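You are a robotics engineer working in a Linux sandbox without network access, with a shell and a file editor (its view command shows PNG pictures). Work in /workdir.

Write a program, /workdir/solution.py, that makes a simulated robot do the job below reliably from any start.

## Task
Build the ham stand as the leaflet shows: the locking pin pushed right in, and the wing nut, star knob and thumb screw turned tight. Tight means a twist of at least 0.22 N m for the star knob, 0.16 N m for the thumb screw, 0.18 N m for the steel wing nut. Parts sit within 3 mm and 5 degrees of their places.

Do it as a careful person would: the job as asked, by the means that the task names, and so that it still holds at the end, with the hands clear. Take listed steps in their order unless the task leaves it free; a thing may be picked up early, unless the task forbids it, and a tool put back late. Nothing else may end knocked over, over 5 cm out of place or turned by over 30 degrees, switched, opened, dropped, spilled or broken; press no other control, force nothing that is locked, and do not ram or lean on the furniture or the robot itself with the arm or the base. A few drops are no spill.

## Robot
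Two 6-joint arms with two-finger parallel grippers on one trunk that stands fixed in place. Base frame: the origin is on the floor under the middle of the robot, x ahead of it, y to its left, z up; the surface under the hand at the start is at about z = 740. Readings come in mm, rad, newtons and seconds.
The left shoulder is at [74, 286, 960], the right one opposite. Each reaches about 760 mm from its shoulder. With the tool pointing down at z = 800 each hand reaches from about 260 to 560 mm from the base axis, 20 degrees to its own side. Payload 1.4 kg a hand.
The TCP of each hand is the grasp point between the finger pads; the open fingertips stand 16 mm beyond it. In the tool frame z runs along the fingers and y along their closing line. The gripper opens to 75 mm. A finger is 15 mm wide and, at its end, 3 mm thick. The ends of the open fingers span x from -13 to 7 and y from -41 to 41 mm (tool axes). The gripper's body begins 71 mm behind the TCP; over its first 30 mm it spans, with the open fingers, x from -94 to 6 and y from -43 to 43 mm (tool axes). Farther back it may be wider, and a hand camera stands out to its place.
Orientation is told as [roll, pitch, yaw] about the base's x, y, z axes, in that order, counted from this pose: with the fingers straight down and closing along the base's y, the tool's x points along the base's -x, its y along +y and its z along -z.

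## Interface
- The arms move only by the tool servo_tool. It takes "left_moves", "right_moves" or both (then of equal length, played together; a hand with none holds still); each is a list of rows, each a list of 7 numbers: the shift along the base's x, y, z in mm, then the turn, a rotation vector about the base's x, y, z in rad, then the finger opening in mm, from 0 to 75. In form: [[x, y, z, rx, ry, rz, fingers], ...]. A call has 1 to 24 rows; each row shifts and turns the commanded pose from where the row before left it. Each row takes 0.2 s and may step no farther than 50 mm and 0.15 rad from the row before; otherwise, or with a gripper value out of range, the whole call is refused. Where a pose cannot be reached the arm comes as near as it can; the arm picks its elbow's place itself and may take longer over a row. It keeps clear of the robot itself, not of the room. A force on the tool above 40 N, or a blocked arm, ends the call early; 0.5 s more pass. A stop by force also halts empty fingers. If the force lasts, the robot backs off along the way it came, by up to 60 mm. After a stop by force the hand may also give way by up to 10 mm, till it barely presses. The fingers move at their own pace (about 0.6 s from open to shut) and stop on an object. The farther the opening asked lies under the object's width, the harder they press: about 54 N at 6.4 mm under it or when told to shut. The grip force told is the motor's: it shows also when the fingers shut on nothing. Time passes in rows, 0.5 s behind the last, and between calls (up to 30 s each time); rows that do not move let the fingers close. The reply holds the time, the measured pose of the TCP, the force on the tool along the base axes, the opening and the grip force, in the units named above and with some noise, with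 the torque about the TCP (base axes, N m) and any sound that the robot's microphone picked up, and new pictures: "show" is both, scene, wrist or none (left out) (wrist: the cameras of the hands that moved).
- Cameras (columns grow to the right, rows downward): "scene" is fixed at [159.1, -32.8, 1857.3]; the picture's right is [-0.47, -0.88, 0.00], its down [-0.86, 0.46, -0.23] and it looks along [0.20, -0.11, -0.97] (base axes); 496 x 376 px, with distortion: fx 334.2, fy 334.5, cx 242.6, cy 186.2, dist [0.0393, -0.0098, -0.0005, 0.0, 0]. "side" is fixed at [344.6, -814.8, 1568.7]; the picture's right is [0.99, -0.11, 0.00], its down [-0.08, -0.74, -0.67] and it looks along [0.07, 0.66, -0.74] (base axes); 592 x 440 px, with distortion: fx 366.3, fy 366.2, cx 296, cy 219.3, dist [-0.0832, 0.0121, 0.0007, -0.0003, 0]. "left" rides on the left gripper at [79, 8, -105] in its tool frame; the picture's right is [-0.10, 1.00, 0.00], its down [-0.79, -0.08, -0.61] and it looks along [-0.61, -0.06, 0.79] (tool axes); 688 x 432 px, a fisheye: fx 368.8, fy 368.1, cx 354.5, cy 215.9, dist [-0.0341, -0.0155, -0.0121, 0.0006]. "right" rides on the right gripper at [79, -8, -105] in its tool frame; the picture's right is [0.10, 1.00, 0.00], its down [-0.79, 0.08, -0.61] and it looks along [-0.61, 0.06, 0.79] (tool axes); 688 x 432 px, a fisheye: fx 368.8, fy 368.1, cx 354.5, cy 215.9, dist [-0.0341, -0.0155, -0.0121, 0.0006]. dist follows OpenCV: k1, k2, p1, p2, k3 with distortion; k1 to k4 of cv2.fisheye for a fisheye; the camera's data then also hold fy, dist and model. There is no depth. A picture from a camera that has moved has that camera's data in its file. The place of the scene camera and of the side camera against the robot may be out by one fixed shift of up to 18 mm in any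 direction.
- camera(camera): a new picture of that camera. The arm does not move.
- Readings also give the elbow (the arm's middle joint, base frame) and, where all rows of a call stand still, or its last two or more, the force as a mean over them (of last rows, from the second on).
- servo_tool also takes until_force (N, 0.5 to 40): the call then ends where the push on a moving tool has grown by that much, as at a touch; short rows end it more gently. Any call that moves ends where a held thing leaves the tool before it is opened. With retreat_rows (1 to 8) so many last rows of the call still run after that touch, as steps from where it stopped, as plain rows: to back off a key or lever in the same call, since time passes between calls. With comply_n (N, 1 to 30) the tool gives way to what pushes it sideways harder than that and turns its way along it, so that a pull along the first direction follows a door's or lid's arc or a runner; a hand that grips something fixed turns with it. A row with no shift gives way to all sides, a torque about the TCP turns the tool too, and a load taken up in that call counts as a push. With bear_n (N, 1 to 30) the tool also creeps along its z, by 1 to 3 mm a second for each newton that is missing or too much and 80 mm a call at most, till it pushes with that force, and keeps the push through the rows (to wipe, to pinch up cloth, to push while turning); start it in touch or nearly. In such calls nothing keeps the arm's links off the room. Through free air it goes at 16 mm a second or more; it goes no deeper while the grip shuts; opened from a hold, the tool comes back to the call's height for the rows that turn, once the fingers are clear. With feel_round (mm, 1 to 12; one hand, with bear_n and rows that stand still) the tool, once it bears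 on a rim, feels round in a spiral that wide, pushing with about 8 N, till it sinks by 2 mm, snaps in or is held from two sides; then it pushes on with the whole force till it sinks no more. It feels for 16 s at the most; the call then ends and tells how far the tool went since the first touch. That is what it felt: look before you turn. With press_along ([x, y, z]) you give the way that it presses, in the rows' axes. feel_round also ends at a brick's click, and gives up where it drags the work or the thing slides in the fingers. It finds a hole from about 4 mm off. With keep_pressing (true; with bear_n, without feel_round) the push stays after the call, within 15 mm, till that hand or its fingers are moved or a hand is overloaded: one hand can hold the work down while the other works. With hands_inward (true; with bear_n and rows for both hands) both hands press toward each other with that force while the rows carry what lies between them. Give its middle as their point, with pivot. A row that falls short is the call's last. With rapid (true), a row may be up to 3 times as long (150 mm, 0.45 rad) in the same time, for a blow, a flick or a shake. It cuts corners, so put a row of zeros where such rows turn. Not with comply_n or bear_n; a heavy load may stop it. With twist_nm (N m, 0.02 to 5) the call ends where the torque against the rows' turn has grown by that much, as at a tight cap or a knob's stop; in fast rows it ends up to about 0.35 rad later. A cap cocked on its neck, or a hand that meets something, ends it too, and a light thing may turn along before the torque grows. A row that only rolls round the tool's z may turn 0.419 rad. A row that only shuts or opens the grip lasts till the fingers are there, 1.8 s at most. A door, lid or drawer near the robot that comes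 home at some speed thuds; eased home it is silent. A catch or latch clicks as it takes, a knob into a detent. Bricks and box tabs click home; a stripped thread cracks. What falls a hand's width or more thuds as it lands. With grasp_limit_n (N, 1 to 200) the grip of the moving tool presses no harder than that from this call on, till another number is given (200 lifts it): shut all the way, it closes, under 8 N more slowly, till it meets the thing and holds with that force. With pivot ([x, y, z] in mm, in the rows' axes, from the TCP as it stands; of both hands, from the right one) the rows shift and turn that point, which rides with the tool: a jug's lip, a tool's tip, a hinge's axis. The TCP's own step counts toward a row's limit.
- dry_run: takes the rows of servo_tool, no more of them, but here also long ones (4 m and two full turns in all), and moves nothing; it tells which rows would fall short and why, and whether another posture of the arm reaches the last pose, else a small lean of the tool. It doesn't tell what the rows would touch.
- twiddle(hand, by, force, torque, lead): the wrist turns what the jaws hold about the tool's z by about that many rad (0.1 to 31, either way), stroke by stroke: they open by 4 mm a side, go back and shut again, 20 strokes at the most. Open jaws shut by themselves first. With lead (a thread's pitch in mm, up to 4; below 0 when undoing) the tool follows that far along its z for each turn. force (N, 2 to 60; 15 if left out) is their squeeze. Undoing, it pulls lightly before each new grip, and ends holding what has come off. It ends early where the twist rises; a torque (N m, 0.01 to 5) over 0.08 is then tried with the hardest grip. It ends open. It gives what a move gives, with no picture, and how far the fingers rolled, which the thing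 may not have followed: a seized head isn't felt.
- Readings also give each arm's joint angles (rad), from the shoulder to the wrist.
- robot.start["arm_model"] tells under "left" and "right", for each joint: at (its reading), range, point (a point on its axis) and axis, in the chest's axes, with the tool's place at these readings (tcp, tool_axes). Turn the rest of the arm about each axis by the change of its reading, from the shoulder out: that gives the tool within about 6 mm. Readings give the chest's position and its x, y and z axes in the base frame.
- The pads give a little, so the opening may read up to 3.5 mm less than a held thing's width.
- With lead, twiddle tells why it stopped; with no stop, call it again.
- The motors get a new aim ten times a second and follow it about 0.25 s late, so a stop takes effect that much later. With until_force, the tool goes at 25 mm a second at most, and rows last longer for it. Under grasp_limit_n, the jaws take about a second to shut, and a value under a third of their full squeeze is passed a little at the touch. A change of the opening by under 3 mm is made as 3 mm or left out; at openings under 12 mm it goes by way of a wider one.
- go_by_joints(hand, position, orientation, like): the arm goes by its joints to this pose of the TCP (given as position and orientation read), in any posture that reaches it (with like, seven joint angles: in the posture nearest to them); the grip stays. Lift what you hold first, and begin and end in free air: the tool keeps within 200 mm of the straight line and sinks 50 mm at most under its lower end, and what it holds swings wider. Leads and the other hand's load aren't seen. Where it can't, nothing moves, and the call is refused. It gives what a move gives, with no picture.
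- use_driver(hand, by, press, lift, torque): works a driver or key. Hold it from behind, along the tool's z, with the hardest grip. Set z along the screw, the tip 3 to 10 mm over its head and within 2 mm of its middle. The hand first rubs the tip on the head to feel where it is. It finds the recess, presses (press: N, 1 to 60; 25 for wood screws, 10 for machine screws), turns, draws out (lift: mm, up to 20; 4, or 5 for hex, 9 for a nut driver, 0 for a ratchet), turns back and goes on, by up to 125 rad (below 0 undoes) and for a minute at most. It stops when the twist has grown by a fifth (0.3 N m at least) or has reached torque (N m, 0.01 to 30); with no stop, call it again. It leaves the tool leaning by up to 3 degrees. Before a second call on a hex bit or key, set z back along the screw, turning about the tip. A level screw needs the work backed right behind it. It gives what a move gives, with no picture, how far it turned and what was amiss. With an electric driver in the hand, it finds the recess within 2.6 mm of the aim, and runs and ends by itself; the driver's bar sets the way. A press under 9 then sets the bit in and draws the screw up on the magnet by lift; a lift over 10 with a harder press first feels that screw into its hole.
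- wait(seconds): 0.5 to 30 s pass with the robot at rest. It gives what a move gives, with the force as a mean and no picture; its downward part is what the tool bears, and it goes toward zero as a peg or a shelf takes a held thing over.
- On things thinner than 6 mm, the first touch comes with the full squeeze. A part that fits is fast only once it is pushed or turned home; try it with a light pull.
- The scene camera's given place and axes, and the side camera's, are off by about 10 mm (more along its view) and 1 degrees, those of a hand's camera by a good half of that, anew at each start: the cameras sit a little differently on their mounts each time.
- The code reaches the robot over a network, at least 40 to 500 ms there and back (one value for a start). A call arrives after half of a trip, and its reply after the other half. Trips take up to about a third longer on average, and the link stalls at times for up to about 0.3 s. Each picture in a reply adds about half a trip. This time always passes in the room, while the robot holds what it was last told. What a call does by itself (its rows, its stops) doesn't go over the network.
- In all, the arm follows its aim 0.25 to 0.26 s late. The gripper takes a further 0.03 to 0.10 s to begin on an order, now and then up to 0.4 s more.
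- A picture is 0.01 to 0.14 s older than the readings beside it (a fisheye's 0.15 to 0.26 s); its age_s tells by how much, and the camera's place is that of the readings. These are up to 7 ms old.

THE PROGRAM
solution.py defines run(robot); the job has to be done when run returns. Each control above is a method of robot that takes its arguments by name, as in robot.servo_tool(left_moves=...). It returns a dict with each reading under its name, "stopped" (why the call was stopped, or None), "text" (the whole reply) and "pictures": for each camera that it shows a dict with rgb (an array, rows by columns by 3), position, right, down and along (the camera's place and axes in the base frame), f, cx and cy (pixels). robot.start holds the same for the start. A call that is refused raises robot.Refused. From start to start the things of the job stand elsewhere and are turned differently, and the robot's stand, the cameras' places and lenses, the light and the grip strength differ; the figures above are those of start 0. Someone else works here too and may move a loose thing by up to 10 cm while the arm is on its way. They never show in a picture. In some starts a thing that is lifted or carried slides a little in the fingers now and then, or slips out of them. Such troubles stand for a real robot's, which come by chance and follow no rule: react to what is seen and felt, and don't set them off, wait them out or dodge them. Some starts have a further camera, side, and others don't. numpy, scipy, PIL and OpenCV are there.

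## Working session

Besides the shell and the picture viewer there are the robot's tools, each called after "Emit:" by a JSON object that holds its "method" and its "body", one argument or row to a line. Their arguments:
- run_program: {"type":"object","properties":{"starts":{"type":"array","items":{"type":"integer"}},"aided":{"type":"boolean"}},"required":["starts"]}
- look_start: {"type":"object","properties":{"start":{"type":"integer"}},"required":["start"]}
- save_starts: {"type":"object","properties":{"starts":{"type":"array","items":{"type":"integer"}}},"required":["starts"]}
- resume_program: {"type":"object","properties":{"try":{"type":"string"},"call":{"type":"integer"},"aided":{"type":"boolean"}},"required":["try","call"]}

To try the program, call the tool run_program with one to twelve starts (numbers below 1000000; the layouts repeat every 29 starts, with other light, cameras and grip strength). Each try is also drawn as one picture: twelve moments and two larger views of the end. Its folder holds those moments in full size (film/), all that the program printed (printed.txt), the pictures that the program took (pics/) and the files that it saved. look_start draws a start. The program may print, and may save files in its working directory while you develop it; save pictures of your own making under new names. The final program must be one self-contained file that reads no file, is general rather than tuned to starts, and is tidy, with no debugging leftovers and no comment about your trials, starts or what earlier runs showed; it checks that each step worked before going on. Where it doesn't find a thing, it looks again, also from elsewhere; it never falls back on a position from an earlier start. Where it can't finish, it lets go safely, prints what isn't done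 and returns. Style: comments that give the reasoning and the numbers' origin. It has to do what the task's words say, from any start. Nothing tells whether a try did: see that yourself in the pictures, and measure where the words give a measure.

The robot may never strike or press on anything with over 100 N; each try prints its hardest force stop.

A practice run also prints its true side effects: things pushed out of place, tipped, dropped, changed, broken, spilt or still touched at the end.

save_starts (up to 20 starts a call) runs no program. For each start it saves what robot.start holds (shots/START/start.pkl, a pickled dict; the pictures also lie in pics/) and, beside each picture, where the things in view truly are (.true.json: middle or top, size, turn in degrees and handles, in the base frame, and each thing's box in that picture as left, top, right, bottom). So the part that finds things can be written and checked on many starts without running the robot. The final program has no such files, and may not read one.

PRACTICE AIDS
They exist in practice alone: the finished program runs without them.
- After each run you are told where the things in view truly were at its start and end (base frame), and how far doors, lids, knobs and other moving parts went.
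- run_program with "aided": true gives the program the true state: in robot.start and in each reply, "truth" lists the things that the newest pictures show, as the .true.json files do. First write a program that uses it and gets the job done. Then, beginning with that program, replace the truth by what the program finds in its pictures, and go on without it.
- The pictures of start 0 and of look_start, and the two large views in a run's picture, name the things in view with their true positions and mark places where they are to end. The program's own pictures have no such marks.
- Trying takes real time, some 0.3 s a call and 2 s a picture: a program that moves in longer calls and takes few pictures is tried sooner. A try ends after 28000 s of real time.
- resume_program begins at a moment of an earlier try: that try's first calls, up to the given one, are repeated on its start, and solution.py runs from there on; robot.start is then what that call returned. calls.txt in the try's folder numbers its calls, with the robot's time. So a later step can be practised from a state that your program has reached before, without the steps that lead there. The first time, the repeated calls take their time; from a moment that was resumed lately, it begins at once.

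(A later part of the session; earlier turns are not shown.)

```bash
cd /workdir; cat src/c_vision.py src/d_belief.py
```

```text
# ------------------------------------------------------------------ pictures

class View:
    """A hand camera's picture with its fisheye lens. The camera's frame is right, down, along."""

    def __init__(self, picture):
        self.rgb = np.asarray(picture["rgb"])
        self.size = np.array(self.rgb.shape[1::-1])
        self.focal = np.array([picture["f"], picture["fy"]])
        self.centre = np.array([picture["cx"], picture["cy"]])
        self.dist = np.asarray(picture["dist"], float)
        axes = np.column_stack([picture[name] for name in ("right", "down", "along")])
        self.told = pose(picture["position"], Rotation.from_matrix(axes).as_matrix())
        # In logarithms a shadow shifts the first channel only, and a colour
        # cast adds a constant; the 12 keeps the grain of dark parts small.
        r, g, b = np.moveaxis(np.log(self.rgb.astype(np.float32) + 12), 2, 0)
        self.channels = cv2.GaussianBlur(np.dstack([(r + g + b) / 3, r - g, g - b]), (0, 0), 0.6)

    def project(self, points):
        x, y, z = np.moveaxis(points, -1, 0)
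        k, radius = self.dist, np.hypot(x, y) + 1e-9
        angle = np.arctan2(radius, z)
        a2 = np.minimum(angle, 1.15) ** 2
        scale = angle * (1 + a2 * (k[0] + a2 * (k[1] + a2 * (k[2] + a2 * k[3])))) / radius
        return np.stack([x * scale, y * scale], axis=-1) * self.focal + self.centre

    def inside(self, pixels, margin=4):
        # The lens's circle ends about 355 px from the middle.
        return (((pixels > margin) & (pixels < self.size - 1 - margin)).all(axis=-1)
                & (np.linalg.norm(pixels - self.centre, axis=-1) < 345))


def sample(image, pixels):
    pixels = pixels.astype(np.float32)
    return cv2.remap(image, pixels[..., 0], pixels[..., 1], cv2.INTER_LINEAR,
                     borderMode=cv2.BORDER_REPLICATE)


class Edges:
    """A model's visible edges in one view, and the picture's contrast across them."""

    STEP = 0.5  # px between samples across an edge

    def __init__(self, view, model, seen, others, reach):
        eye = inv(seen)[:3, 3]
        index = model.outline(eye)
        points = apply(seen, model.points[index])
        keep = view.inside(view.project(points))
        for other, other_seen, grow in others:
            back = inv(other_seen)
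            keep[keep] = ~other.hides(back[:3, 3], apply(back, points[keep]), grow)
        self.index, points = index[keep], points[keep]
        self.view, self.points = view, model.points[self.index]
        self.pixels = view.project(points)
        along = view.project(points + 0.1 * model.tangents[self.index] @ seen[:3, :3].T) - self.pixels
        # A point stands for as many pixels of edge as it covers, up to the
        # 5 px over which its contrast is averaged.
        self.weight = np.minimum(10 * np.linalg.norm(along, axis=1) * model.length[self.index], 5) / 5
        along = unit(along)
        self.normals = along @ [[0, 1], [-1, 0]]
        self.offsets = np.arange(-reach - 2, reach + 2.1, self.STEP)
        self.contrast = np.zeros((len(points), len(self.offsets)), np.float32)
        if len(points):
            line = self.pixels[:, None] + self.offsets[:, None] * self.normals[:, None]
            colour = sum(sample(view.channels, line + s * along[:, None]) for s in (-2, -1, 0, 1, 2)) / 5
            step = (colour[:, 4:] - colour[:, :-4]) * np.float32([1, 2.5, 1.5])
            self.contrast[:, 2:-2] = np.linalg.norm(step, axis=2)

    def shift(self, seen):
        """How far each point moves across its edge when the model is seen at this pose."""
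        return ((self.view.project(apply(seen, self.points)) - self.pixels) * self.normals).sum(axis=1)


def peaks(contrast, offsets):
    """Offsets and strengths (0 to 1) of the contrast's maxima along each line."""
    a, b, c = contrast[:, :-2], contrast[:, 1:-1], contrast[:, 2:]
    top = (b > a) & (b >= c)
    place = offsets[1:-1] + Edges.STEP * 0.5 * (a - c) / np.minimum(a - 2 * b + c, -1e-6) * top
    # Grain and wood figure give steps of about 0.05; true edges mostly over 0.15.
    return place, np.where(top, b ** 2 / (b ** 2 + 0.12 ** 2), 0)


def search(slopes, place, strength, weight, mean, reach, rng):
    """The state, in units of its prior, that lays the most points on edges."""
    grid = np.arange(-reach, reach + 0.1, 0.5)
    hits = np.zeros((len(place), len(grid)), np.float32)
    rows, columns = np.nonzero(strength)
    cells = np.round((place[rows, columns] + reach) * 2).astype(int).clip(0, len(grid) - 1)
    hits[rows, cells] = strength[rows, columns]
    hits[:, [0, -1]] = 0
    some = rng.permutation(len(place))[:250]
    hits, slopes, weight = hits[some], slopes[some], weight[some] * len(place) / len(some)
    states, spread = mean[None], 1.0
    for width in np.geomspace(max(reach / 8, 1), 0.8, 5):
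        field = hits
        for k in range(1, int(4 * width) + 1):
            near = cv2.dilate(hits, np.ones((1, 2 * k + 1), np.uint8))
            field = np.maximum(field, near * np.float32(np.exp(-0.5 * (k / 2 / width) ** 2)))
        steps = rng.standard_normal((800, len(mean))) * spread
        if len(states) > 1:
            # Stay within a few widths in the picture, but roam where the picture says little.
            values, axes = np.linalg.eigh(slopes.T @ slopes / len(slopes))
            steps = steps * np.minimum(1, 1.2 * width / spread / np.sqrt(values.clip(1e-9))) @ axes.T
        states = np.vstack([states, states[rng.integers(len(states), size=len(steps))] + steps])
        cells = (np.float32(2 * states) @ np.float32(slopes.T) + (2 * reach + 0.5)).clip(0, len(grid) - 1).astype(np.int32)
        score = field.ravel()[cells + np.arange(len(slopes), dtype=np.int32) * len(grid)] @ weight - 1.0 * ((states - mean) ** 2).sum(axis=1)
        states, spread = states[np.argsort(-score)[:25]], spread * 0.7
    return states[0]


class Fit:
    """Fits a model's pose in one view to the edges, starting from a guess.

    prior is the covariance of the guess, as a twist in the model's frame;
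    others lists what may hide the model, as (model, pose in the camera, margin).
    """

    def __init__(self, view, model, guess, prior, others):
        root = np.linalg.cholesky(prior)
        state, rng = np.zeros(6), np.random.default_rng(0)
        self.twist, self.covariance, self.seen = np.zeros(6), prior, guess
        self.count = self.score = self.support = self.evidence = self.surprise = 0.0
        # The search reaches three times as far as the guess is unsure.
        edges = Edges(view, model, guess, others, 0)
        if edges.weight.sum() < 3:
            return
        spread = 10 * np.percentile(np.linalg.norm([edges.shift(guess @ from_twist(0.1 * axis)) for axis in root.T], axis=0), 75)
        reaches = [reach for reach in (min(round(3 * spread), 45), 10) if 6 < reach <= 3 * spread + 1]
        for stage, reach in enumerate(reaches + [5, 4]):
            edges = Edges(view, model, guess @ from_twist(root @ state), others, reach)
            if edges.weight.sum() < 3:
                return
            slopes = np.column_stack([100 * edges.shift(guess @ from_twist(root @ (state + 0.01 * axis)))
                                      for axis in np.eye(6)])
            place, strength = peaks(edges.contrast, edges.offsets)
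            step = np.zeros(6)
            if stage < max(len(reaches), 1) and spread > 1:
                step = search(slopes, place, strength, edges.weight, -state, reach, rng)
            for width in (1.5, 1.2, 1.0, 0.8, 0.7, 0.6, 0.6, 0.6):
                miss = place - (slopes @ step)[:, None]
                chance = strength * np.exp(-0.5 * (miss / width) ** 2)
                total = chance.sum(axis=1)
                miss = (chance * miss).sum(axis=1) / (total + 1e-9)
                # Neighbouring points share their errors, so each counts as 1 px of noise.
                trust = edges.weight * total ** 2 / (total + 0.1) / np.maximum(total, 0.5)
                information = slopes.T @ (slopes * trust[:, None]) + np.eye(6)
                step = step + np.linalg.solve(information, slopes.T @ (trust * miss) - state - step)
            state = state + step
        self.twist, self.covariance = root @ state, root @ np.linalg.inv(information) @ root.T
        self.seen, self.surprise = guess @ from_twist(self.twist), float(state @ state)
        self.count, self.score = float(edges.weight.sum()), float(edges.weight @ chance.max(axis=1))
        self.support = self.score / self.count
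        # A wrong pose still finds edges under about a third of its points.
        self.evidence = self.score - 0.35 * self.count - 0.5 * self.surprise


# ------------------------------------------------------------------ what is believed
# The arms' errors, the cameras' mounts and the poses of all things share one
# Kalman filter, so that a picture of one thing also corrects the rest.

class Belief:
    def __init__(self):
        self.covariance, self.members = np.zeros((0, 0)), []

    def join(self, member, sigma):
        start = len(self.covariance)
        self.covariance = block_diag(self.covariance, np.diag(np.square(sigma)))
        self.members.append(member)
        return slice(start, len(self.covariance))

    def predict(self, slopes):
        return slopes @ self.covariance @ slopes.T

    def learn(self, slopes, prior, mean, covariance):
        """A quantity that depends on the state went from (0, prior) to (mean, covariance)."""
        gain = np.linalg.solve(prior, slopes @ self.covariance).T
        self.covariance -= gain @ (prior - covariance) @ gain.T
        self.covariance = (self.covariance + self.covariance.T) / 2
        for member in self.members:
            member.correct((gain @ mean)[member.slot])

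    def fade(self, slot, keep, noise):
        """Scales some errors by keep and adds noise (a covariance) to them."""
        self.covariance[slot] *= np.reshape(keep, (-1, 1))
        self.covariance[:, slot] *= keep
        self.covariance[slot, slot] += noise


class Frame:
    """An uncertain pose, given in its parent's frame (None: the base frame)."""

    def __init__(self, belief, parent, local, sigma):
        self.belief, self.parent, self.local = belief, parent, local
        self.slot = belief.join(self, sigma)

    @property
    def pose(self):
        return self.parent.pose @ self.local if self.parent else self.local

    def slopes(self):
        """How the state's errors move this frame, as a twist in its own axes."""
        out = np.zeros((6, len(self.belief.covariance)))
        out[:, self.slot] = np.eye(6)
        return out + adjoint(inv(self.local)) @ self.parent.slopes() if self.parent else out

    def slopes_in(self, other):
        return self.slopes() - adjoint(inv(self.pose) @ other.pose) @ other.slopes()

    def correct(self, step):
        self.local = self.local @ from_twist(step)

    def blur(self, sigma, about=None, keep=1.0):
        """Makes the pose less sure, by a spread that is given in the frame about."""
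        root = np.diag(sigma) if about is None else adjoint(inv(self.pose) @ about) * sigma
        self.belief.fade(self.slot, keep, root @ root.T)

    @contextlib.contextmanager
    def suppose(self, parent, local):
        """Thinks of it for a while as being somewhere else."""
        was, (self.parent, self.local) = (self.parent, self.local), (parent, local)
        try:
            yield
        finally:
            self.parent, self.local = was

    def put(self, parent, where, sigma, about=None):
        """Forgets the old pose; where is given in the base frame."""
        self.parent, self.local = parent, inv(parent.pose) @ where if parent else where
        self.blur(sigma, about, keep=0.0)


class Thing(Frame):
    def __init__(self, table, kind):
        super().__init__(table.belief, table, np.eye(4), np.ones(6))
        self.table, self.kind, self.model = table, kind, kind.model
        self.lost, self.unseen = True, 0

    @property
    def middle(self):
        return apply(self.pose, self.model.middle)

    @property
    def support(self):
        """The share of its edges that a picture must show. Steel shows a third or more, wood half; a wrong pose finds half as many."""
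        return 0.36 if self.kind.colour == "wood" else 0.26

    @property
    def doubt(self):
        """By how many mm it may be off on its parent."""
        lever = np.diag([1, 1, 1] + [self.model.radius] * 3) @ adjoint(pose(-self.model.middle))
        return np.sqrt(np.trace(lever @ self.belief.covariance[self.slot, self.slot] @ lever.T))

    def nudge(self, scale=1.0):
        """Allows for what may befall it: to slide and swing between the pads, to slide on the table, to rock on its host."""
        size, middle = self.model.radius, pose(self.middle)
        if self.parent is self.table:
            shift = 3 + size / 50
            self.blur(scale * np.array([shift, shift, 0.5, 0.5 / size, 0.5 / size, shift / size]), middle)
        elif isinstance(self.parent, Thing):
            self.blur(scale * np.array([1, 1, 1, 0.03, 0.03, max(0.03, 2 / size)]))
        else:
            self.blur(scale * np.array([4, 0.15, 4, 0.02, 0.2, 0.02]), self.parent.pose @ pose(8 * Z))

    def jolt(self):
        """It was pushed at: it may have rocked in its play, and so may all that it stands on."""
        if isinstance(self.parent, Thing):
            self.blur([0.05, 0.05, 0.05, 0.005, 0.005, 0.004])
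            self.parent.jolt()
        else:
            self.nudge(0.08)

    def lose(self):
        """It has fallen; till it is found it is taken to lie under where it was."""
        rest = (self.kind.rests + self.kind.perches)[0]
        self.lay(shifted(rest, (self.middle - apply(rest, self.model.middle)) * (1, 1, 0)), 30, 0.5)
        self.lost = True

    def lay(self, where, shift, turn):
        """It lies on the table, so its height is known; a small thing may lie askew, a big one can't."""
        tilt, self.lost = min(40 / self.model.radius ** 2, 0.06), False
        self.put(self.table, where, [shift, shift, 0.5, tilt, tilt, turn], pose(apply(where, self.model.middle)))
```

```bash
cd /workdir; cat src/e_arm.py
```

```text
# ------------------------------------------------------------------ the arms
# Link lengths and joint ranges are those of robot.start["arm_model"]. The
# third of the seven joint readings never moves and is left out.

LOWER = np.array([-2.583, -1.535, 0.035, -1.535, 0.035, -2.059])
UPPER = np.array([3.019, 2.059, 3.054, 1.535, 3.106, 2.059])
TOOL_DOWN = np.diag([-1.0, 1.0, -1.0])
UPPER_ARM, FOREARM, FOREARM_BEND = 264.0, np.hypot(245, 60), np.arctan2(60, 245)
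WRIST_DROP, WRIST_IN_TOOL = 74.0, np.array([-44, 0, -166.3])
OPEN = 75.0


def about_axis(axis, angle):
    return Rotation.from_rotvec(np.reshape(angle, (-1, 1)) * axis).as_matrix().reshape(*np.shape(angle), 3, 3)


def forward(side, joints):
    """Tool poses, and the shoulder, elbow, two wrist points and wrist motor, for any stack of joint angles."""
    q1, q2, q3, q4, q5, q6 = np.moveaxis(joints, -1, 0)
    yaw, fore, hand = -side * q1, q2 + q3 - np.pi / 2 - FOREARM_BEND, q2 + q3 + q4 - np.pi
    out = np.cumsum([20 + 0 * q1, UPPER_ARM * np.sin(q2), FOREARM * np.cos(fore),
                     -WRIST_DROP * np.sin(hand), 72 * np.cos(hand)], axis=0)
    up = np.cumsum([960 + 0 * q1, UPPER_ARM * np.cos(q2), -FOREARM * np.sin(fore),
                    -WRIST_DROP * np.cos(hand), -72 * np.sin(hand)], axis=0)
    points = np.moveaxis(np.stack([60 + out * np.cos(yaw), 300 * side + out * np.sin(yaw), up], axis=-1), 0, -2)
    tools = np.zeros((*np.shape(q1), 4, 4))
    tools[..., :3, :3] = (about_axis(Z, yaw) @ about_axis(Y, hand) @ about_axis(X, side * (q5 - np.pi / 2))
                          @ about_axis(Z, side * q6) @ TOOL_DOWN)
    tools[..., :3, 3] = points[..., 3, :] - tools[..., :3, :3] @ WRIST_IN_TOOL
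    tools[..., 3, 3] = 1
    return tools, points


def inverse(side, tools):
    """Joint angles for any stack of tool poses, and their room to the nearest limit (below 0: out of reach)."""
    wrist = tools[..., :3, 3] + tools[..., :3, :3] @ WRIST_IN_TOOL - (60, 300 * side, 960)
    yaw = np.arctan2(wrist[..., 1], wrist[..., 0])
    cos, sin = np.cos(yaw)[..., None], np.sin(yaw)[..., None]
    x, y, z = np.moveaxis(tools[..., :3, :3] @ TOOL_DOWN, -2, 0)
    x, y = cos * x + sin * y, cos * y - sin * x
    hand = np.arctan2(x[..., 2], z[..., 2])
    out = np.hypot(wrist[..., 0], wrist[..., 1]) - 20 + WRIST_DROP * np.sin(hand)
    up = wrist[..., 2] + WRIST_DROP * np.cos(hand)
    fold = (out ** 2 + up ** 2 - UPPER_ARM ** 2 - FOREARM ** 2) / (2 * UPPER_ARM * FOREARM)
    elbow = np.arccos(fold.clip(-1, 1))
    q2 = np.arctan2(out, up) - np.arctan2(FOREARM * np.sin(elbow), UPPER_ARM + FOREARM * np.cos(elbow))
    q3 = elbow + FOREARM_BEND
    joints = np.stack([-side * yaw, q2, q3, wrap(hand + np.pi - q2 - q3),
                       np.pi / 2 - side * np.arcsin(y[..., 2].clip(-1, 1)),
                       side * np.arctan2(y[..., 0], y[..., 1])], axis=-1)
    # A nearly straight elbow, a wrist folded by 80 degrees and a wrist over the shoulder count as limits too.
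    return joints, np.min([np.minimum(joints - LOWER, UPPER - joints).min(axis=-1), 2 * (0.95 - fold),
                           1.4 - abs(joints[..., 4] - np.pi / 2), wrist[..., 0] / 200 - 0.1], axis=0)


def jacobian(side, joints):
    """The tool's twist in its own axes for a turn of each joint."""
    tools = forward(side, joints + np.vstack([np.zeros(6), 1e-5 * np.eye(6)]))[0]
    change = inv(tools[0]) @ tools[1:] / 1e-5
    return np.vstack([change[:, :3, 3].T, change[:, 2, 1], change[:, 0, 2], change[:, 1, 0]])


def gravity(side, joints):
    """Torque of the arm's weight on each joint in N m, from rough link masses."""
    tools, points = forward(side, joints + np.vstack([np.zeros(6), 1e-5 * np.eye(6)]))
    energy = points[..., 2] @ [0, 1.25, 0.7, 0.6, 0] + 0.7 * apply(tools, [(-40, 0, -90)])[:, 0, 2]
    return -9.81e-3 * (energy[1:] - energy[0]) / 1e-5


def tool_pose(place, yaw=0.0, pitch=0.0):
    """The fingers point down, then lean forward by pitch; then all turns about the vertical."""
    return pose(place, rot(yaw * Z) @ rot(-pitch * Y) @ TOOL_DOWN)


class Friction:
    """How far each motor trails its command: an offset that drifts, and friction either way.

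    A small Kalman filter per joint learns the offset and the friction's scale.
    """

    # From slow test moves, in rad: the lag at no load and per N m, and its scatter from move to move.
    IDLE = np.array([6.5, 4, 4, 11, 11, 11]) / 1000
    PER_LOAD = np.array([0, 2.3, 2.8, 6, 12, 0]) / 1000
    SCATTER = np.array([2, 1.8, 2.8, 3.3, 2.2, 2]) / 1000

    def __init__(self, side):
        self.side = side
        self.state, self.doubt = np.tile([0.0, 1.0], (6, 1)), np.tile(np.diag([0.005, 0.2]) ** 2, (6, 1, 1))

    @property
    def offset(self):
        return self.state[:, 0]

    def slopes(self, motors, way):
        return np.column_stack([np.ones(6), way * (self.IDLE + self.PER_LOAD * abs(gravity(self.side, motors)))])

    def lag(self, motors, way=np.zeros(6)):
        """How far the command must lead motors that go this way (-1, 1; 0 leaves them at ease)."""
        return (self.slopes(motors, way) * self.state).sum(axis=1)

    def blur(self, amount):
        self.doubt += (self.SCATTER[:, None, None] * np.diag([1, 0]) + np.diag([0, 0.005])) ** 2 * amount

    def learn(self, motors, way, lag):
        slopes = self.slopes(motors, way)
        spread = np.einsum("jab,jb->ja", self.doubt, slopes)
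        gain = spread * (abs(way) / ((slopes * spread).sum(axis=1) + self.SCATTER ** 2))[:, None]
        self.state += gain * (lag - self.lag(motors, way)).clip(-0.03, 0.03)[:, None]
        self.doubt -= gain[:, :, None] * spread[:, None]


class Arm:
    """One arm, steered by the true angles of its links.

    A link stands off its motor by a zero error, by the gear's play and by
    sag; these are learnt from pictures. A motor stands off its command by
    friction; that is learnt from the readings.
    """

    # Half the play in rad, from slow test moves.
    PLAY = np.array([3.1, 1.5, 0.5, 2.2, 5.2, 8.5]) / 1000
    # N m per rad, from pressing on the table.
    STIFFNESS = np.array([80, 80, 80, 10, 10, 10])
    # What the model leaves unexplained; it changes as a joint moves.
    WOBBLE = np.array([1.5, 1.5, 2, 3, 4, 4]) / 1000
    # To the other hand's camera its fingers are one more thing to see; they show half of their edges.
    support, unseen, slopes_in = 0.42, 0, Frame.slopes_in

    def __init__(self, robot, belief, name):
        self.robot, self.belief, self.name = robot, belief, name
        self.side = side = 1 if name == "left" else -1
        self.errors = np.concatenate([np.zeros(6), self.PLAY, np.zeros(12)])
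        self.slot = belief.join(self, np.concatenate([
            [0.03] * 6, 0.4 * self.PLAY + 0.0005, [1e-6, 0.001, 0.002, 0.01, 0.01, 1e-6], self.WOBBLE]))
        # The camera's place as told; its true mount is off by some mm, most along its view.
        along = unit(np.array([-0.6094, -0.0599 * side, 0.7906]))
        down = unit(np.cross(along, [-0.0978 * side, 0.9952, 0]))
        self.told_mount = pose((79, 7.85 * side, -104.85), np.column_stack([np.cross(down, along), down, along]))
        self.camera = Frame(belief, self, self.told_mount, [3.5, 3.5, 7, 0.008, 0.008, 0.008])
        self.slack = np.zeros(6)        # where each link is within its play, -1 to 1
        self.friction = Friction(side)
        self.held, self.grip, self.order = None, None, OPEN
        self.motors = self.read_motors(robot.start)
        self.read(robot.start)
        self.anchor()

    # -- where it is

    def read_motors(self, reply):
        axes = Rotation.from_euler("xyz", reply[self.name + "_orientation"]).as_matrix() @ TOOL_DOWN
        by_pose = inverse(self.side, pose(reply[self.name + "_position"], axes))[0]
        # Both kinds of reading carry some 0.5 mrad of noise.
        return (by_pose + np.delete(reply[self.name + "_joint angles"], 2)) / 2

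    def read(self, reply):
        self.opening = reply[self.name + "_opening"]
        self.force, self.torque = np.array(reply[self.name + "_ft_force"]), np.array(reply[self.name + "_torque"])
        self.track(self.read_motors(reply))

    def track(self, motors):
        """Takes up a move of the motors: the play first, then the links follow."""
        step, self.motors = motors - self.motors, motors
        self.slack = (self.slack - step / self.errors[6:12].clip(0.0005)).clip(-1, 1)
        keep = np.exp(-abs(step) / 0.4 - np.minimum(abs(step) / 0.03, 0.2))
        self.shake(keep, np.sqrt(1 - keep ** 2))

    def shake(self, keep=0, spread=1):
        """Keeps a share of the wobble and adds some that is new."""
        self.belief.fade(slice(self.slot.stop - 6, self.slot.stop), keep, np.diag((spread * self.WOBBLE) ** 2))
        self.errors[-6:] *= keep

    def nudge(self):
        self.shake(1, 2)

    def features(self, motors, slack):
        return np.hstack([np.eye(6), np.diag(slack), np.diag(gravity(self.side, motors)), np.eye(6)])

    @property
    def joints(self):
        return self.motors + self.features(self.motors, self.slack) @ self.errors

    @property
    def pose(self):
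        return forward(self.side, self.joints)[0]

    @property
    def model(self):
        return fingers(round(2 * self.opening) / 2)

    @property
    def load(self):
        return self.held and (self.held.kind, self.held.local)

    def slopes(self):
        out = np.zeros((6, len(self.belief.covariance)))
        out[:, self.slot] = jacobian(self.side, self.joints) @ self.features(self.motors, self.slack)
        return out

    def correct(self, step):
        self.errors += step

    def solve(self, tools):
        """Link angles for tool poses, and the room that they leave the motors."""
        joints, room = inverse(self.side, tools)
        motors = joints - self.errors[:6]
        return joints, np.minimum(room, np.minimum(motors - LOWER, UPPER - motors).min(axis=-1))

    # -- moving it

    def anchor(self):
        """Rows only add to the command, which is unknown at the start and after a stop. A move by joints sets it outright."""
        self.command, tool = self.motors, forward(self.side, self.motors)[0]
        angles = Rotation.from_matrix(tool[:3, :3] @ TOOL_DOWN).as_euler("xyz")
        try:
            self.read(self.robot.go_by_joints(hand=self.name, position=tool[:3, 3].tolist(), orientation=angles.tolist(),
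                                              like=np.insert(self.motors, 2, 0).tolist()))
        except self.robot.Refused:
            note('anchor refused')
            self.friction.blur(50)

    def recover(self):
        """Over thousands of rows the command drifts from what they add up to, and that is learnt as an offset. This clears both."""
        note('recover', self.name, self.friction.offset.round(3))
        self.anchor()
        self.friction.offset[:] = 0
        self.friction.blur(5)

    def send(self, commands, opening=None, **options):
        """Plays motor commands, a row each unless the step is too long. Returns why it stopped, if it did."""
        self.order = self.order if opening is None else opening
        steps = [self.command]
        for command in commands:
            command = command.clip(LOWER + 0.003, UPPER - 0.003)
            distance, angle = apart(*forward(self.side, np.array([steps[-1], command]))[0])
            count = int(max(distance / 42, angle / 0.125, abs(command - steps[-1]).max() / 0.125)) + 1
            steps += list(np.linspace(steps[-1], command, count + 1)[1:])
        for first in range(0, len(steps) - 1, 24):
            part = np.array(steps[first:first + 25])
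            tools = forward(self.side, part)[0]
            rows = [[*(b[:3, 3] - a[:3, 3]), *rotvec(b[:3, :3] @ a[:3, :3].T), self.order]
                    for a, b in zip(tools, tools[1:])]
            reply = self.robot.servo_tool(**{self.name + "_moves": np.array(rows).tolist()}, **options)
            stopped = reply["stopped"] or next((name for name in reply if "out of reach" in name), None)
            if not stopped:
                for command in part[1:-1]:  # the way the motors took decides where the play lies
                    low, high = (command - self.lag(command, way) for way in (1, -1))
                    if ((self.motors < low - 0.02) | (self.motors > high + 0.02)).any():
                        self.track(self.motors.clip(low - 0.02, high + 0.02))
            self.read(reply)
            self.command, self.reply = part[-1], reply
            if stopped:
                self.read(self.robot.wait(seconds=0.5))
                self.anchor()
            self.feel()
            if stopped:
                return stopped
        return None

    def feel(self):
        """The fingers tell whether what they held is still there."""
        thing = self.held
        if thing and not self.grip.holds(min(self.opening, self.grip.width)):
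            if self.opening < 0.5:
                self.held = None
                thing.lose()
                raise Trouble(f"the {thing.kind.name} has slipped out of the hand")
            self.grip = Grasp(self.grip.tool, self.opening, self.grip.depth, self.grip.opening - self.opening)
            raise Trouble(f"the {thing.kind.name} has shifted in the hand")

    def sag(self, motors):
        """How far the command must lead the motors to carry what the hand holds."""
        if not self.held:
            return 0
        tools = forward(self.side, motors + np.vstack([np.zeros(6), 1e-5 * np.eye(6)]))[0]
        heights = apply(tools, [apply(self.held.local, self.held.model.middle)])[:, 0, 2] / 1000
        return self.held.kind.weight * (heights[1:] - heights[0]) / 1e-5 / self.STIFFNESS

    def lag(self, motors, way=np.zeros(6)):
        return self.friction.lag(motors, way) + self.sag(motors)

    def commands(self, path):
        """Motor commands that take the links through these angles, and the way each motor goes last."""
        out, way, here = [], np.zeros(6), self.joints
        motors, slack = self.motors, self.slack
        for joints in path:
            moving = abs(joints - here) > 0.0003
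            turn = np.where(moving, np.sign(joints - here), way)
            slack = np.where(moving, -turn, slack)
            if (turn != way).any() and not out:  # take up the friction first, so that all joints start together
                out.append(motors + self.lag(motors, turn))
            way, here = turn, np.where(moving, joints, here)
            motors = np.where(moving, joints - self.features(motors, slack) @ self.errors, motors)
            motors = np.where(moving, joints - self.features(motors, slack) @ self.errors, motors)
            out.append(motors + self.lag(motors, way))
        return out, way, motors

    def levers(self, point):
        """How a point of the tool moves, along the base's axes, for a turn of each joint."""
        return self.pose[:3, :3] @ (adjoint(pose(-np.asarray(point, float))) @ jacobian(self.side, self.joints))[:3]

    def strain(self, force, point=(0, 0, 16)):
        """How far the command must lead the motors for a point of the tool to press with a force."""
        return force @ self.levers(point) / 1000 / self.STIFFNESS

    def follow(self, path, opening=None, free=True, lead=0.0, **options):
        """Moves along link angles. In free air the lag that remains is friction, and is learnt."""
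        if not len(path):
            return "out of reach"
        start = self.motors
        commands, way, _ = self.commands(path)
        commands = [command + lead for command in commands]
        stopped = self.send(commands + commands[-1:], opening, **options)
        self.friction.blur(0.15 + 8 * norm(self.motors - start))
        if free and not stopped:
            crept = np.sign(self.motors - start) * (abs(self.motors - start) > 0.004)
            self.friction.learn(self.motors, np.where(way == 0, crept, way), self.command - self.motors - self.sag(self.motors))
        return stopped

    def relax(self, opening=None, rows=1, **options):
        """Sets the command where the motors are, so that they neither press nor creep."""
        return self.send([self.motors + self.lag(self.motors)] * rows, opening, **options)

    def clasp(self, opening, **options):
        """Works the fingers with the arm at rest."""
        self.send([self.command] * 2, opening, **options)

    def through(self, tools):
        """Link angles through some tool poses, as far as these are in reach."""
        joints, room = self.solve(np.array(tools))
        return joints[np.minimum.accumulate(room > min(-0.01, self.solve(self.pose)[1] - 0.01))]

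    def line(self, goal, step=8.0):
        """Link angles along the straight line to a tool pose."""
        start = self.pose
        distance, angle = apart(start, goal)
        count = int(max(distance / step, angle * 150 / step)) + 1
        return self.through([between(start, goal, k / count) for k in range(1, count + 1)])

    def settle(self, goal, within=0.7, point=(0, 0, 0), loose=None):
        """Brings a point of the tool within so many mm of its place at a pose near by; along loose it may miss thrice that.

        Each joint that moves stops a little at random, so only as few of them move as it takes.
        """
        weights = np.diag([1, 1, 1, 35, 35, 35.0])
        if loose is not None:
            loose = goal[:3, :3].T @ loose
            weights[:3, :3] -= 2 / 3 * np.outer(loose, loose)
        weights = weights @ adjoint(pose(-np.asarray(point, float)))
        subsets = np.array(list(itertools.product((0, 1), repeat=6))[1:])
        learnt, force, stalls = self.friction.state.copy(), self.force, 0
        for _ in range(8):
            start, miss = self.joints, weights @ to_twist(inv(self.pose) @ goal)
            slopes = weights @ jacobian(self.side, start)
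            steps = np.linalg.pinv(slopes * subsets[:, None]) @ miss
            scatter = (slopes ** 2).sum(axis=0) * Friction.SCATTER ** 2
            left = ((steps @ slopes.T - miss) ** 2).sum(axis=1) + subsets @ scatter
            path = np.linspace(start, start + steps[left.argmin()], int(norm(miss) / 8) + 2)[1:]
            if norm(miss) < within or left.min() > 0.75 * miss @ miss or self.follow(path):
                break
            if norm(miss) > 3 and norm(slopes @ (self.joints - start)) < 0.3 * norm(miss):
                stalls += 1 + (norm(self.force - force) > 10)
            if stalls > 2:  # that is no friction: something is in the way
                note('blocked', miss.round(1), (self.force - force).round())
                self.friction.state = learnt
                self.relax()
                break

    def nimble(self, point):
        """The joint turns that shift a point of the tool by a mm, as far as that goes without shoulder and elbow.

        Going to and fro under their load, these two would sink.
        """
        share = np.array([0.5, 0, 0, 1, 1, 1])
        slopes = self.levers(point) * share
        return np.linalg.solve(slopes @ slopes.T + 40 ** 2 * np.eye(3), slopes) * share

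    def wiggle(self, goal, way, radius, point, press=0.0):
        """Goes slowly to a pose while a point of the tool circles about the way, so that what meets a rim slips into its hole.

        The point bears along the way as if told to go press mm farther. A goal that much deeper
        would not do: the wrist gives most, and as it swings back the point would skid off.
        """
        start, shares = self.pose, np.linspace(0, 1, 23)[1:]
        radii = radius * np.minimum(1, np.minimum(4 * shares, 8 * (1 - shares)))
        circles = about_axis(way, 20 * shares + np.random.uniform(0, 2 * np.pi)) @ unit(np.cross(way, (1, 2, 3))) * radii[:, None]
        lead = self.strain(way, point)
        turns = circles @ self.nimble(point) + np.outer(np.minimum(6 * shares, 1), lead * press / (way @ self.levers(point) @ lead))
        path = self.through([between(start, goal, share) for share in shares])
        self.follow(path + turns[:len(path)], free=False)

    def look(self):
        self.relax(rows=2, show="wrist")  # the picture is up to 0.26 s older than the readings
        return View(self.reply["pictures"][self.name])
```

```bash
cd /workdir; cat src/f_bench.py
```

```text
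# ------------------------------------------------------------------ the bench

# Balls along an arm: shares of the five points that forward() gives, and radii.
LINK_SHARES = np.array([[1 - s, s, 0, 0, 0] for s in (0, 0.25, 0.5, 0.75)]
                       + [[0, 1 - s, s, 0, 0] for s in np.linspace(0, 1, 6)] + [[0, 0, 0, 1, 0], [0, 0, 0, 0, 1]])
LINK_RADII = np.array([45, 38, 38, 38, 45, 45, 45, 42, 40, 40, 42, 44])
FLOOR = TABLE - 2  # a fingertip may bear on the table


class Bench:
    """Both arms and the things on the table: seeing them, and moving among them."""

    def __init__(self, robot):
        self.belief, self.things = Belief(), {}
        self.table = Frame(self.belief, None, np.eye(4), np.zeros(6))
        # Until the table is surveyed the hands stay above its tallest part and near the robot.
        self.floor, self.top = TABLE + 190, Solid(box((150, 900), (-700, 520), (0, 2000)))
        self.left, self.right = self.arms = [Arm(robot, self.belief, name) for name in ("left", "right")]
        self.rng = np.random.default_rng(0)
        for arm in self.arms:
            self.find_mount(arm, View(robot.start["pictures"][arm.name]))

    def other(self, arm):
        return self.right if arm is self.left else self.left

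    def add(self, kind):
        if kind not in self.things:
            self.things[kind] = Thing(self.table, kind)
        return self.things[kind]

    def others(self, *kinds):
        """The things whose places are known, but for some."""
        return [thing for thing in self.things.values() if not thing.lost and thing.kind not in kinds]

    # -- seeing

    def find_mount(self, arm, view):
        """The fingers in the picture tell how the camera sits on the hand."""
        seen = inv(arm.camera.local)
        slopes = -adjoint(arm.camera.local) @ arm.camera.slopes_in(arm)
        prior = self.belief.predict(slopes) + np.diag([0.3, 0.1, 0.3, 0.002, 0.002, 0.002]) ** 2
        fit = Fit(view, fingers(round(arm.opening, 1)), seen, prior, [(PALM, seen, 2)])
        if fit.support > 0.5:
            self.belief.learn(slopes, prior, fit.twist, fit.covariance)
        return fit

    def screens(self, arm, things):
        """What may hide some things from a hand's camera."""
        back = inv(arm.camera.pose)
        out = [(model, back @ hand.pose, margin) for hand, margin in ((arm, 0.8), (self.other(arm), 2.5))
               for model in (hand.model, PALM)[hand in things:]]
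        return out + [(other.model, back @ other.pose, -0.3) for other in self.others() if other not in things]

    def fit(self, arm, view, thing, screens=None, turn=np.eye(4)):
        """Fits a thing together with what sits on it at a known place."""
        riders = [other for other in self.things.values() if other.parent is thing and other.doubt < 1.5]
        model = Group([(thing.model, np.eye(4))] + [(rider.model, rider.local) for rider in riders])
        seen = inv(arm.camera.pose) @ thing.pose @ turn
        slopes = adjoint(inv(turn)) @ thing.slopes_in(arm.camera)
        # No fit is better than the model and the lens: some 0.1 mm, and of the distance
        # 0.2 %, or as much as 0.3 mm are of the thing's size.
        middle = apply(seen, thing.model.middle)
        sight = seen[:3, :3].T @ middle
        floor = np.diag([0.1] * 3 + [0.1 / thing.model.radius] * 3) ** 2
        floor[:3, :3] += max(0.002, 0.3 / thing.model.radius) ** 2 * np.outer(sight, sight)
        carry = adjoint(pose(thing.model.middle))
        prior = self.belief.predict(slopes) + carry @ floor @ carry.T
        fit = Fit(view, model, seen, prior, screens or self.screens(arm, [thing, *riders]))
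        fit.slopes, fit.prior = slopes, prior
        return fit

    def observe(self, arm, view, thing, least=None, screens=None, wary=False):
        """Corrects the belief by a thing's edges in a new picture; tells whether they were there.

        If wary, a middling fit is tried again as though the thing had been nudged and the arm were farther off.
        """
        fit = self.fit(arm, view, thing, screens)
        if wary and fit.count > 8 and (fit.support < 0.6 or fit.surprise > 15):
            before = self.belief.covariance.copy()
            arm.shake(1, 1.5)
            thing.nudge()
            wide = self.fit(arm, view, thing, screens)
            if wide.evidence > fit.evidence + 2 + 0.02 * fit.count:
                fit = wide
            else:
                self.belief.covariance = before
        found = fit.count > 8 and fit.support > (least or thing.support) and fit.surprise < 40
        thing.unseen = 0 if found else thing.unseen + (fit.count > 30)  # pictures in a row that should have shown it
        if found:
            self.belief.learn(fit.slopes, fit.prior, fit.twist, fit.covariance)
        return found

    def scan(self, arm, view, wanted):
        """Observes what steadies the view, the stand as far as it is built and the other hand if that is near, and then the wanted things."""
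        parents, found = [thing.parent for thing in self.things.values()], {}
        stand = [thing for thing in self.things.values() if thing.kind is BOARD or thing in parents]
        hands = [hand for hand in self.arms if hand is not arm and apart(hand.pose, arm.camera.pose)[0] < 330]
        for thing in sorted({*stand, *hands, *wanted}, key=lambda thing: (thing not in stand, thing not in hands, -thing.model.radius)):
            found[thing] = self.observe(arm, view, thing, wary=thing in (*wanted, *hands))
        return all(found[thing] for thing in wanted)

    # -- keeping clear

    def clearance(self, arm, joints, opening, ignore=(), load=None, others=None):
        """The least gap in mm between the arm and anything else, for a stack of joint angles.

        load is (kind, pose in the tool) of a thing in the hand; others are the other arm's angles and opening, if not its present ones.
        """
        tools, points = forward(arm.side, joints)
        balls = hand_balls(round(opening))
        if load:
            balls = np.vstack([balls, np.pad(apply(load[1], load[0].skin), ((0, 0), (0, 1)))])
        links = LINK_SHARES @ points
        centres = np.concatenate([apply(tools, balls[:, :3]), links[:, 4:]], axis=1)
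        radii = np.r_[balls[:, 3], LINK_RADII[4:] + 8]
        x, y, z = np.moveaxis(centres, -1, 0)
        # The controller keeps the hand off the robot's stand, going by the motors' angles. Dry runs
        # show what it avoids: the slab under the shoulders, the arms' feet and the pole.
        palm = apply(forward(arm.side, joints - arm.errors[:6])[0] - tools, [(0, 0, -90)])
        u, v, w = np.moveaxis(centres + palm, -1, 0)
        wall = self.top.planes[self.top.planes[:, 1].argmax()]
        gaps = np.min([z - self.floor, -(centres @ wall[:3] + wall[3]),  # the table, and the wall on its left
                       np.maximum(u - 169, w - 862), np.maximum(np.hypot(u - 60, abs(v) - 300) - 68, w - 1000),
                       np.maximum(u - 40, abs(v) - 90)], axis=0)
        obstacles = [(thing.model, thing.pose) for thing in self.things.values() if thing not in ignore and thing is not arm.held]
        other = self.other(arm)
        if other not in ignore:
            angles, width = others or (other.joints, other.opening)
            tool, points = forward(other.side, angles)
            obstacles.append((hand_body(round(width)), tool))
            spans = cdist(centres.reshape(-1, 3), LINK_SHARES @ points) - LINK_RADII - 10
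            gaps = np.minimum(gaps, spans.min(axis=1).reshape(gaps.shape))
        low, high = centres.min(axis=(0, 1)) - 70, centres.max(axis=(0, 1)) + 70
        exact = np.full(len(tools), np.inf)
        for model, where in obstacles:
            middle = apply(where, model.middle)
            if (middle > low - model.radius).all() and (middle < high + model.radius).all():
                near = (x - middle[0]) ** 2 + (y - middle[1]) ** 2 + (z - middle[2]) ** 2 < (model.radius + 30 + radii) ** 2
                if near.any():
                    gap = model.gap(apply(inv(where), centres[near]))
                    gaps[near] = np.minimum(gaps[near], gap)
                    # An edge can slip between the balls, so close calls are checked against the fingers' faces.
                    for k in np.unique(np.nonzero(near)[0][gap < 7]):
                        if (gaps[k] > radii).all():
                            edges = apply(inv(tools[k]) @ where, model.points)
                            edges = edges[(abs(edges - (-30, 0, -18)) < (45, opening / 2 + 30, 42)).all(axis=1)]
                            exact[k] = fingers(round(opening)).distance(edges).min(initial=exact[k])
        # The hand must also miss its own arm, up to the middle of the forearm.
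        some = np.flatnonzero(radii[:len(balls)] > 18).tolist() + list(range(0, len(balls), 12))
        own = np.linalg.norm(centres[:, some, None] - links[:, None, :8], axis=-1) - radii[some, None] - LINK_RADII[:8]
        return np.min([(gaps - radii).min(axis=1), exact - 1, own.min(axis=(1, 2)) + 10], axis=0)

    def back_off(self, arm):
        """Takes a hand 40 mm away from what it touches: back along its fingers if that is free and in reach, else aslant or up."""
        side, _, back = -arm.pose[:3, :3].T
        ways = [back] + [back * np.cos(a) + side * np.sin(a) for a in np.array([30, -30, 60, -60, 90, -90]) * DEG] + [back + Z, Z]
        best = -np.inf, []
        for way in ways:
            path = arm.line(shifted(arm.pose, 40 * unit(way)), 5)
            if len(path):
                gaps = self.clearance(arm, path, arm.opening, load=arm.load)
                best = max(best, (gaps.clip(max=2).sum() + 2 * min(gaps[-1], 12) + len(path), path), key=lambda entry: entry[0])
                if len(path) > 7 and gaps[-1] > 8 and gaps.min() > min(gaps[0], 0) - 1:
                    break
        arm.friction.blur(5)
        arm.follow(best[1], free=False)

    def route(self, arm, goal, opening, room):
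        """Corners of a path in joint space that keeps 20 mm off, as far as its ends allow; None if it finds none."""
        start, load = arm.joints, arm.load
        ends = self.clearance(arm, np.array([start, goal]), opening, load=load)
        if ends[1] < room:
            raise Trouble(f"the {arm.name} arm has no room where it is to go")
        lever = np.array([450, 450, 400, 250, 180, 100])

        def length(a, b):
            return np.linalg.norm((a - b) * lever, axis=-1)

        def free(a, b):
            joints = np.linspace(a, b, int(length(a, b) / 15) + 2)[1:]
            wanted = np.minimum(margin, np.minimum(ends[0] + margin / 130 * length(joints, start),
                                                   ends[1] + margin / 130 * length(joints, goal)) - 1.5)
            return all((self.clearance(arm, joints[k::3], opening, load=load) >= wanted[k::3]).all()
                       for k in range(min(3, len(joints))))

        trees, margin = [[[start]], [[goal]]], 20  # each node is the path from its root
        path = [start, goal] if free(start, goal) else None
        for attempt in range(400):
            if path:
                break
            margin = np.interp(attempt, (60, 250), (20, 6))
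            if attempt % 2:  # the way out of a narrow end is the step that gains most room, and leads mostly upward
                tree = trees[attempt // 2 % 2]
                node = tree[self.rng.integers(len(tree))][-1]
                aim = arm.solve(shifted(forward(arm.side, node)[0], self.rng.normal(50 * Z, 30)) @ pose(turn=self.rng.normal(0, 0.12, 3)))[0]
                if attempt % 3 == 0:
                    steps = self.rng.normal(0, 8, (20, 6)) / lever
                    gaps = self.clearance(arm, np.vstack([node + share * steps for share in (0.4, 1, 2)]), opening, load=load)
                    aim = node + 2 * steps[((3, 2, 1) @ gaps.reshape(3, -1).clip(max=30)).argmax()]
            else:            # and so do ways round: shoulder back, elbow open
                aim = start + self.rng.uniform(-0.1, 1.1) * (goal - start)
                aim += min(0.3 + attempt / 40, 2) * self.rng.normal([0, -0.25, -0.05, 0, 0, 0], 0.25)
                aim[1:4] -= 0 if attempt % 4 else (0.05, 0.15, -0.1)
            again, room = arm.solve(forward(arm.side, aim)[0])
            if room < 0.04 or abs(again - aim).max() > 1e-6:
                continue
            joined = []
            for tree in trees:
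                for branch in sorted(tree, key=lambda nodes: length(nodes[-1], aim))[:2]:
                    if free(branch[-1], aim):
                        tree.append(branch + [aim])
                        joined.append(tree[-1])
                        break
            if len(joined) == 2:
                path = joined[0] + joined[1][-2::-1]
        for k in range(len(path or ()) - 2, 0, -1):
            if free(path[k - 1], path[k + 1]):
                del path[k]
        return path

    def travel(self, arm, goal, opening=None, room=-2):
        """Goes by a free way to link angles, if these leave it so many mm of room."""
        def loose():  # nothing touches the fingers or stands between them
            openings = np.linspace(arm.opening, arm.opening if opening is None else opening, 4).round()
            return min(self.clearance(arm, arm.joints[None], width, load=arm.load)[0] for width in set(openings)) > 0

        for _ in range(3):
            if not loose():
                note('back off', self.clearance(arm, arm.joints[None], arm.opening, load=arm.load))
                self.back_off(arm)
            if opening is not None and opening < arm.opening - 3 and loose() and self.clearance(arm, goal[None], arm.opening)[0] < 10:
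                arm.clasp(opening)
            corners = self.route(arm, goal, max(arm.opening, opening or 0), room)
            if not corners:
                note('no way', arm.name)
                self.back_off(arm)
                continue
            path = []
            for a, b in zip(corners, corners[1:]):
                # Short first and last steps keep the arm from swinging wide.
                count = int(abs(b - a).max() / 0.08) + 3
                shares = np.linspace(0, 1, count + 1)[1:]
                path += list(a + (b - a) * (0.15 * shares + 0.85 * shares ** 2 * (3 - 2 * shares))[:, None])
            stopped = arm.follow(path, opening if loose() else None)
            arrived = not stopped and abs(arm.joints - goal).max() < 0.06
            if not arrived or (abs(arm.friction.offset).max() > 0.025 and not arm.held):
                arm.recover()
            if arrived:
                if opening not in (None, arm.order):
                    arm.clasp(opening)
                return
        raise Trouble(f"the {arm.name} arm finds no free way")
```

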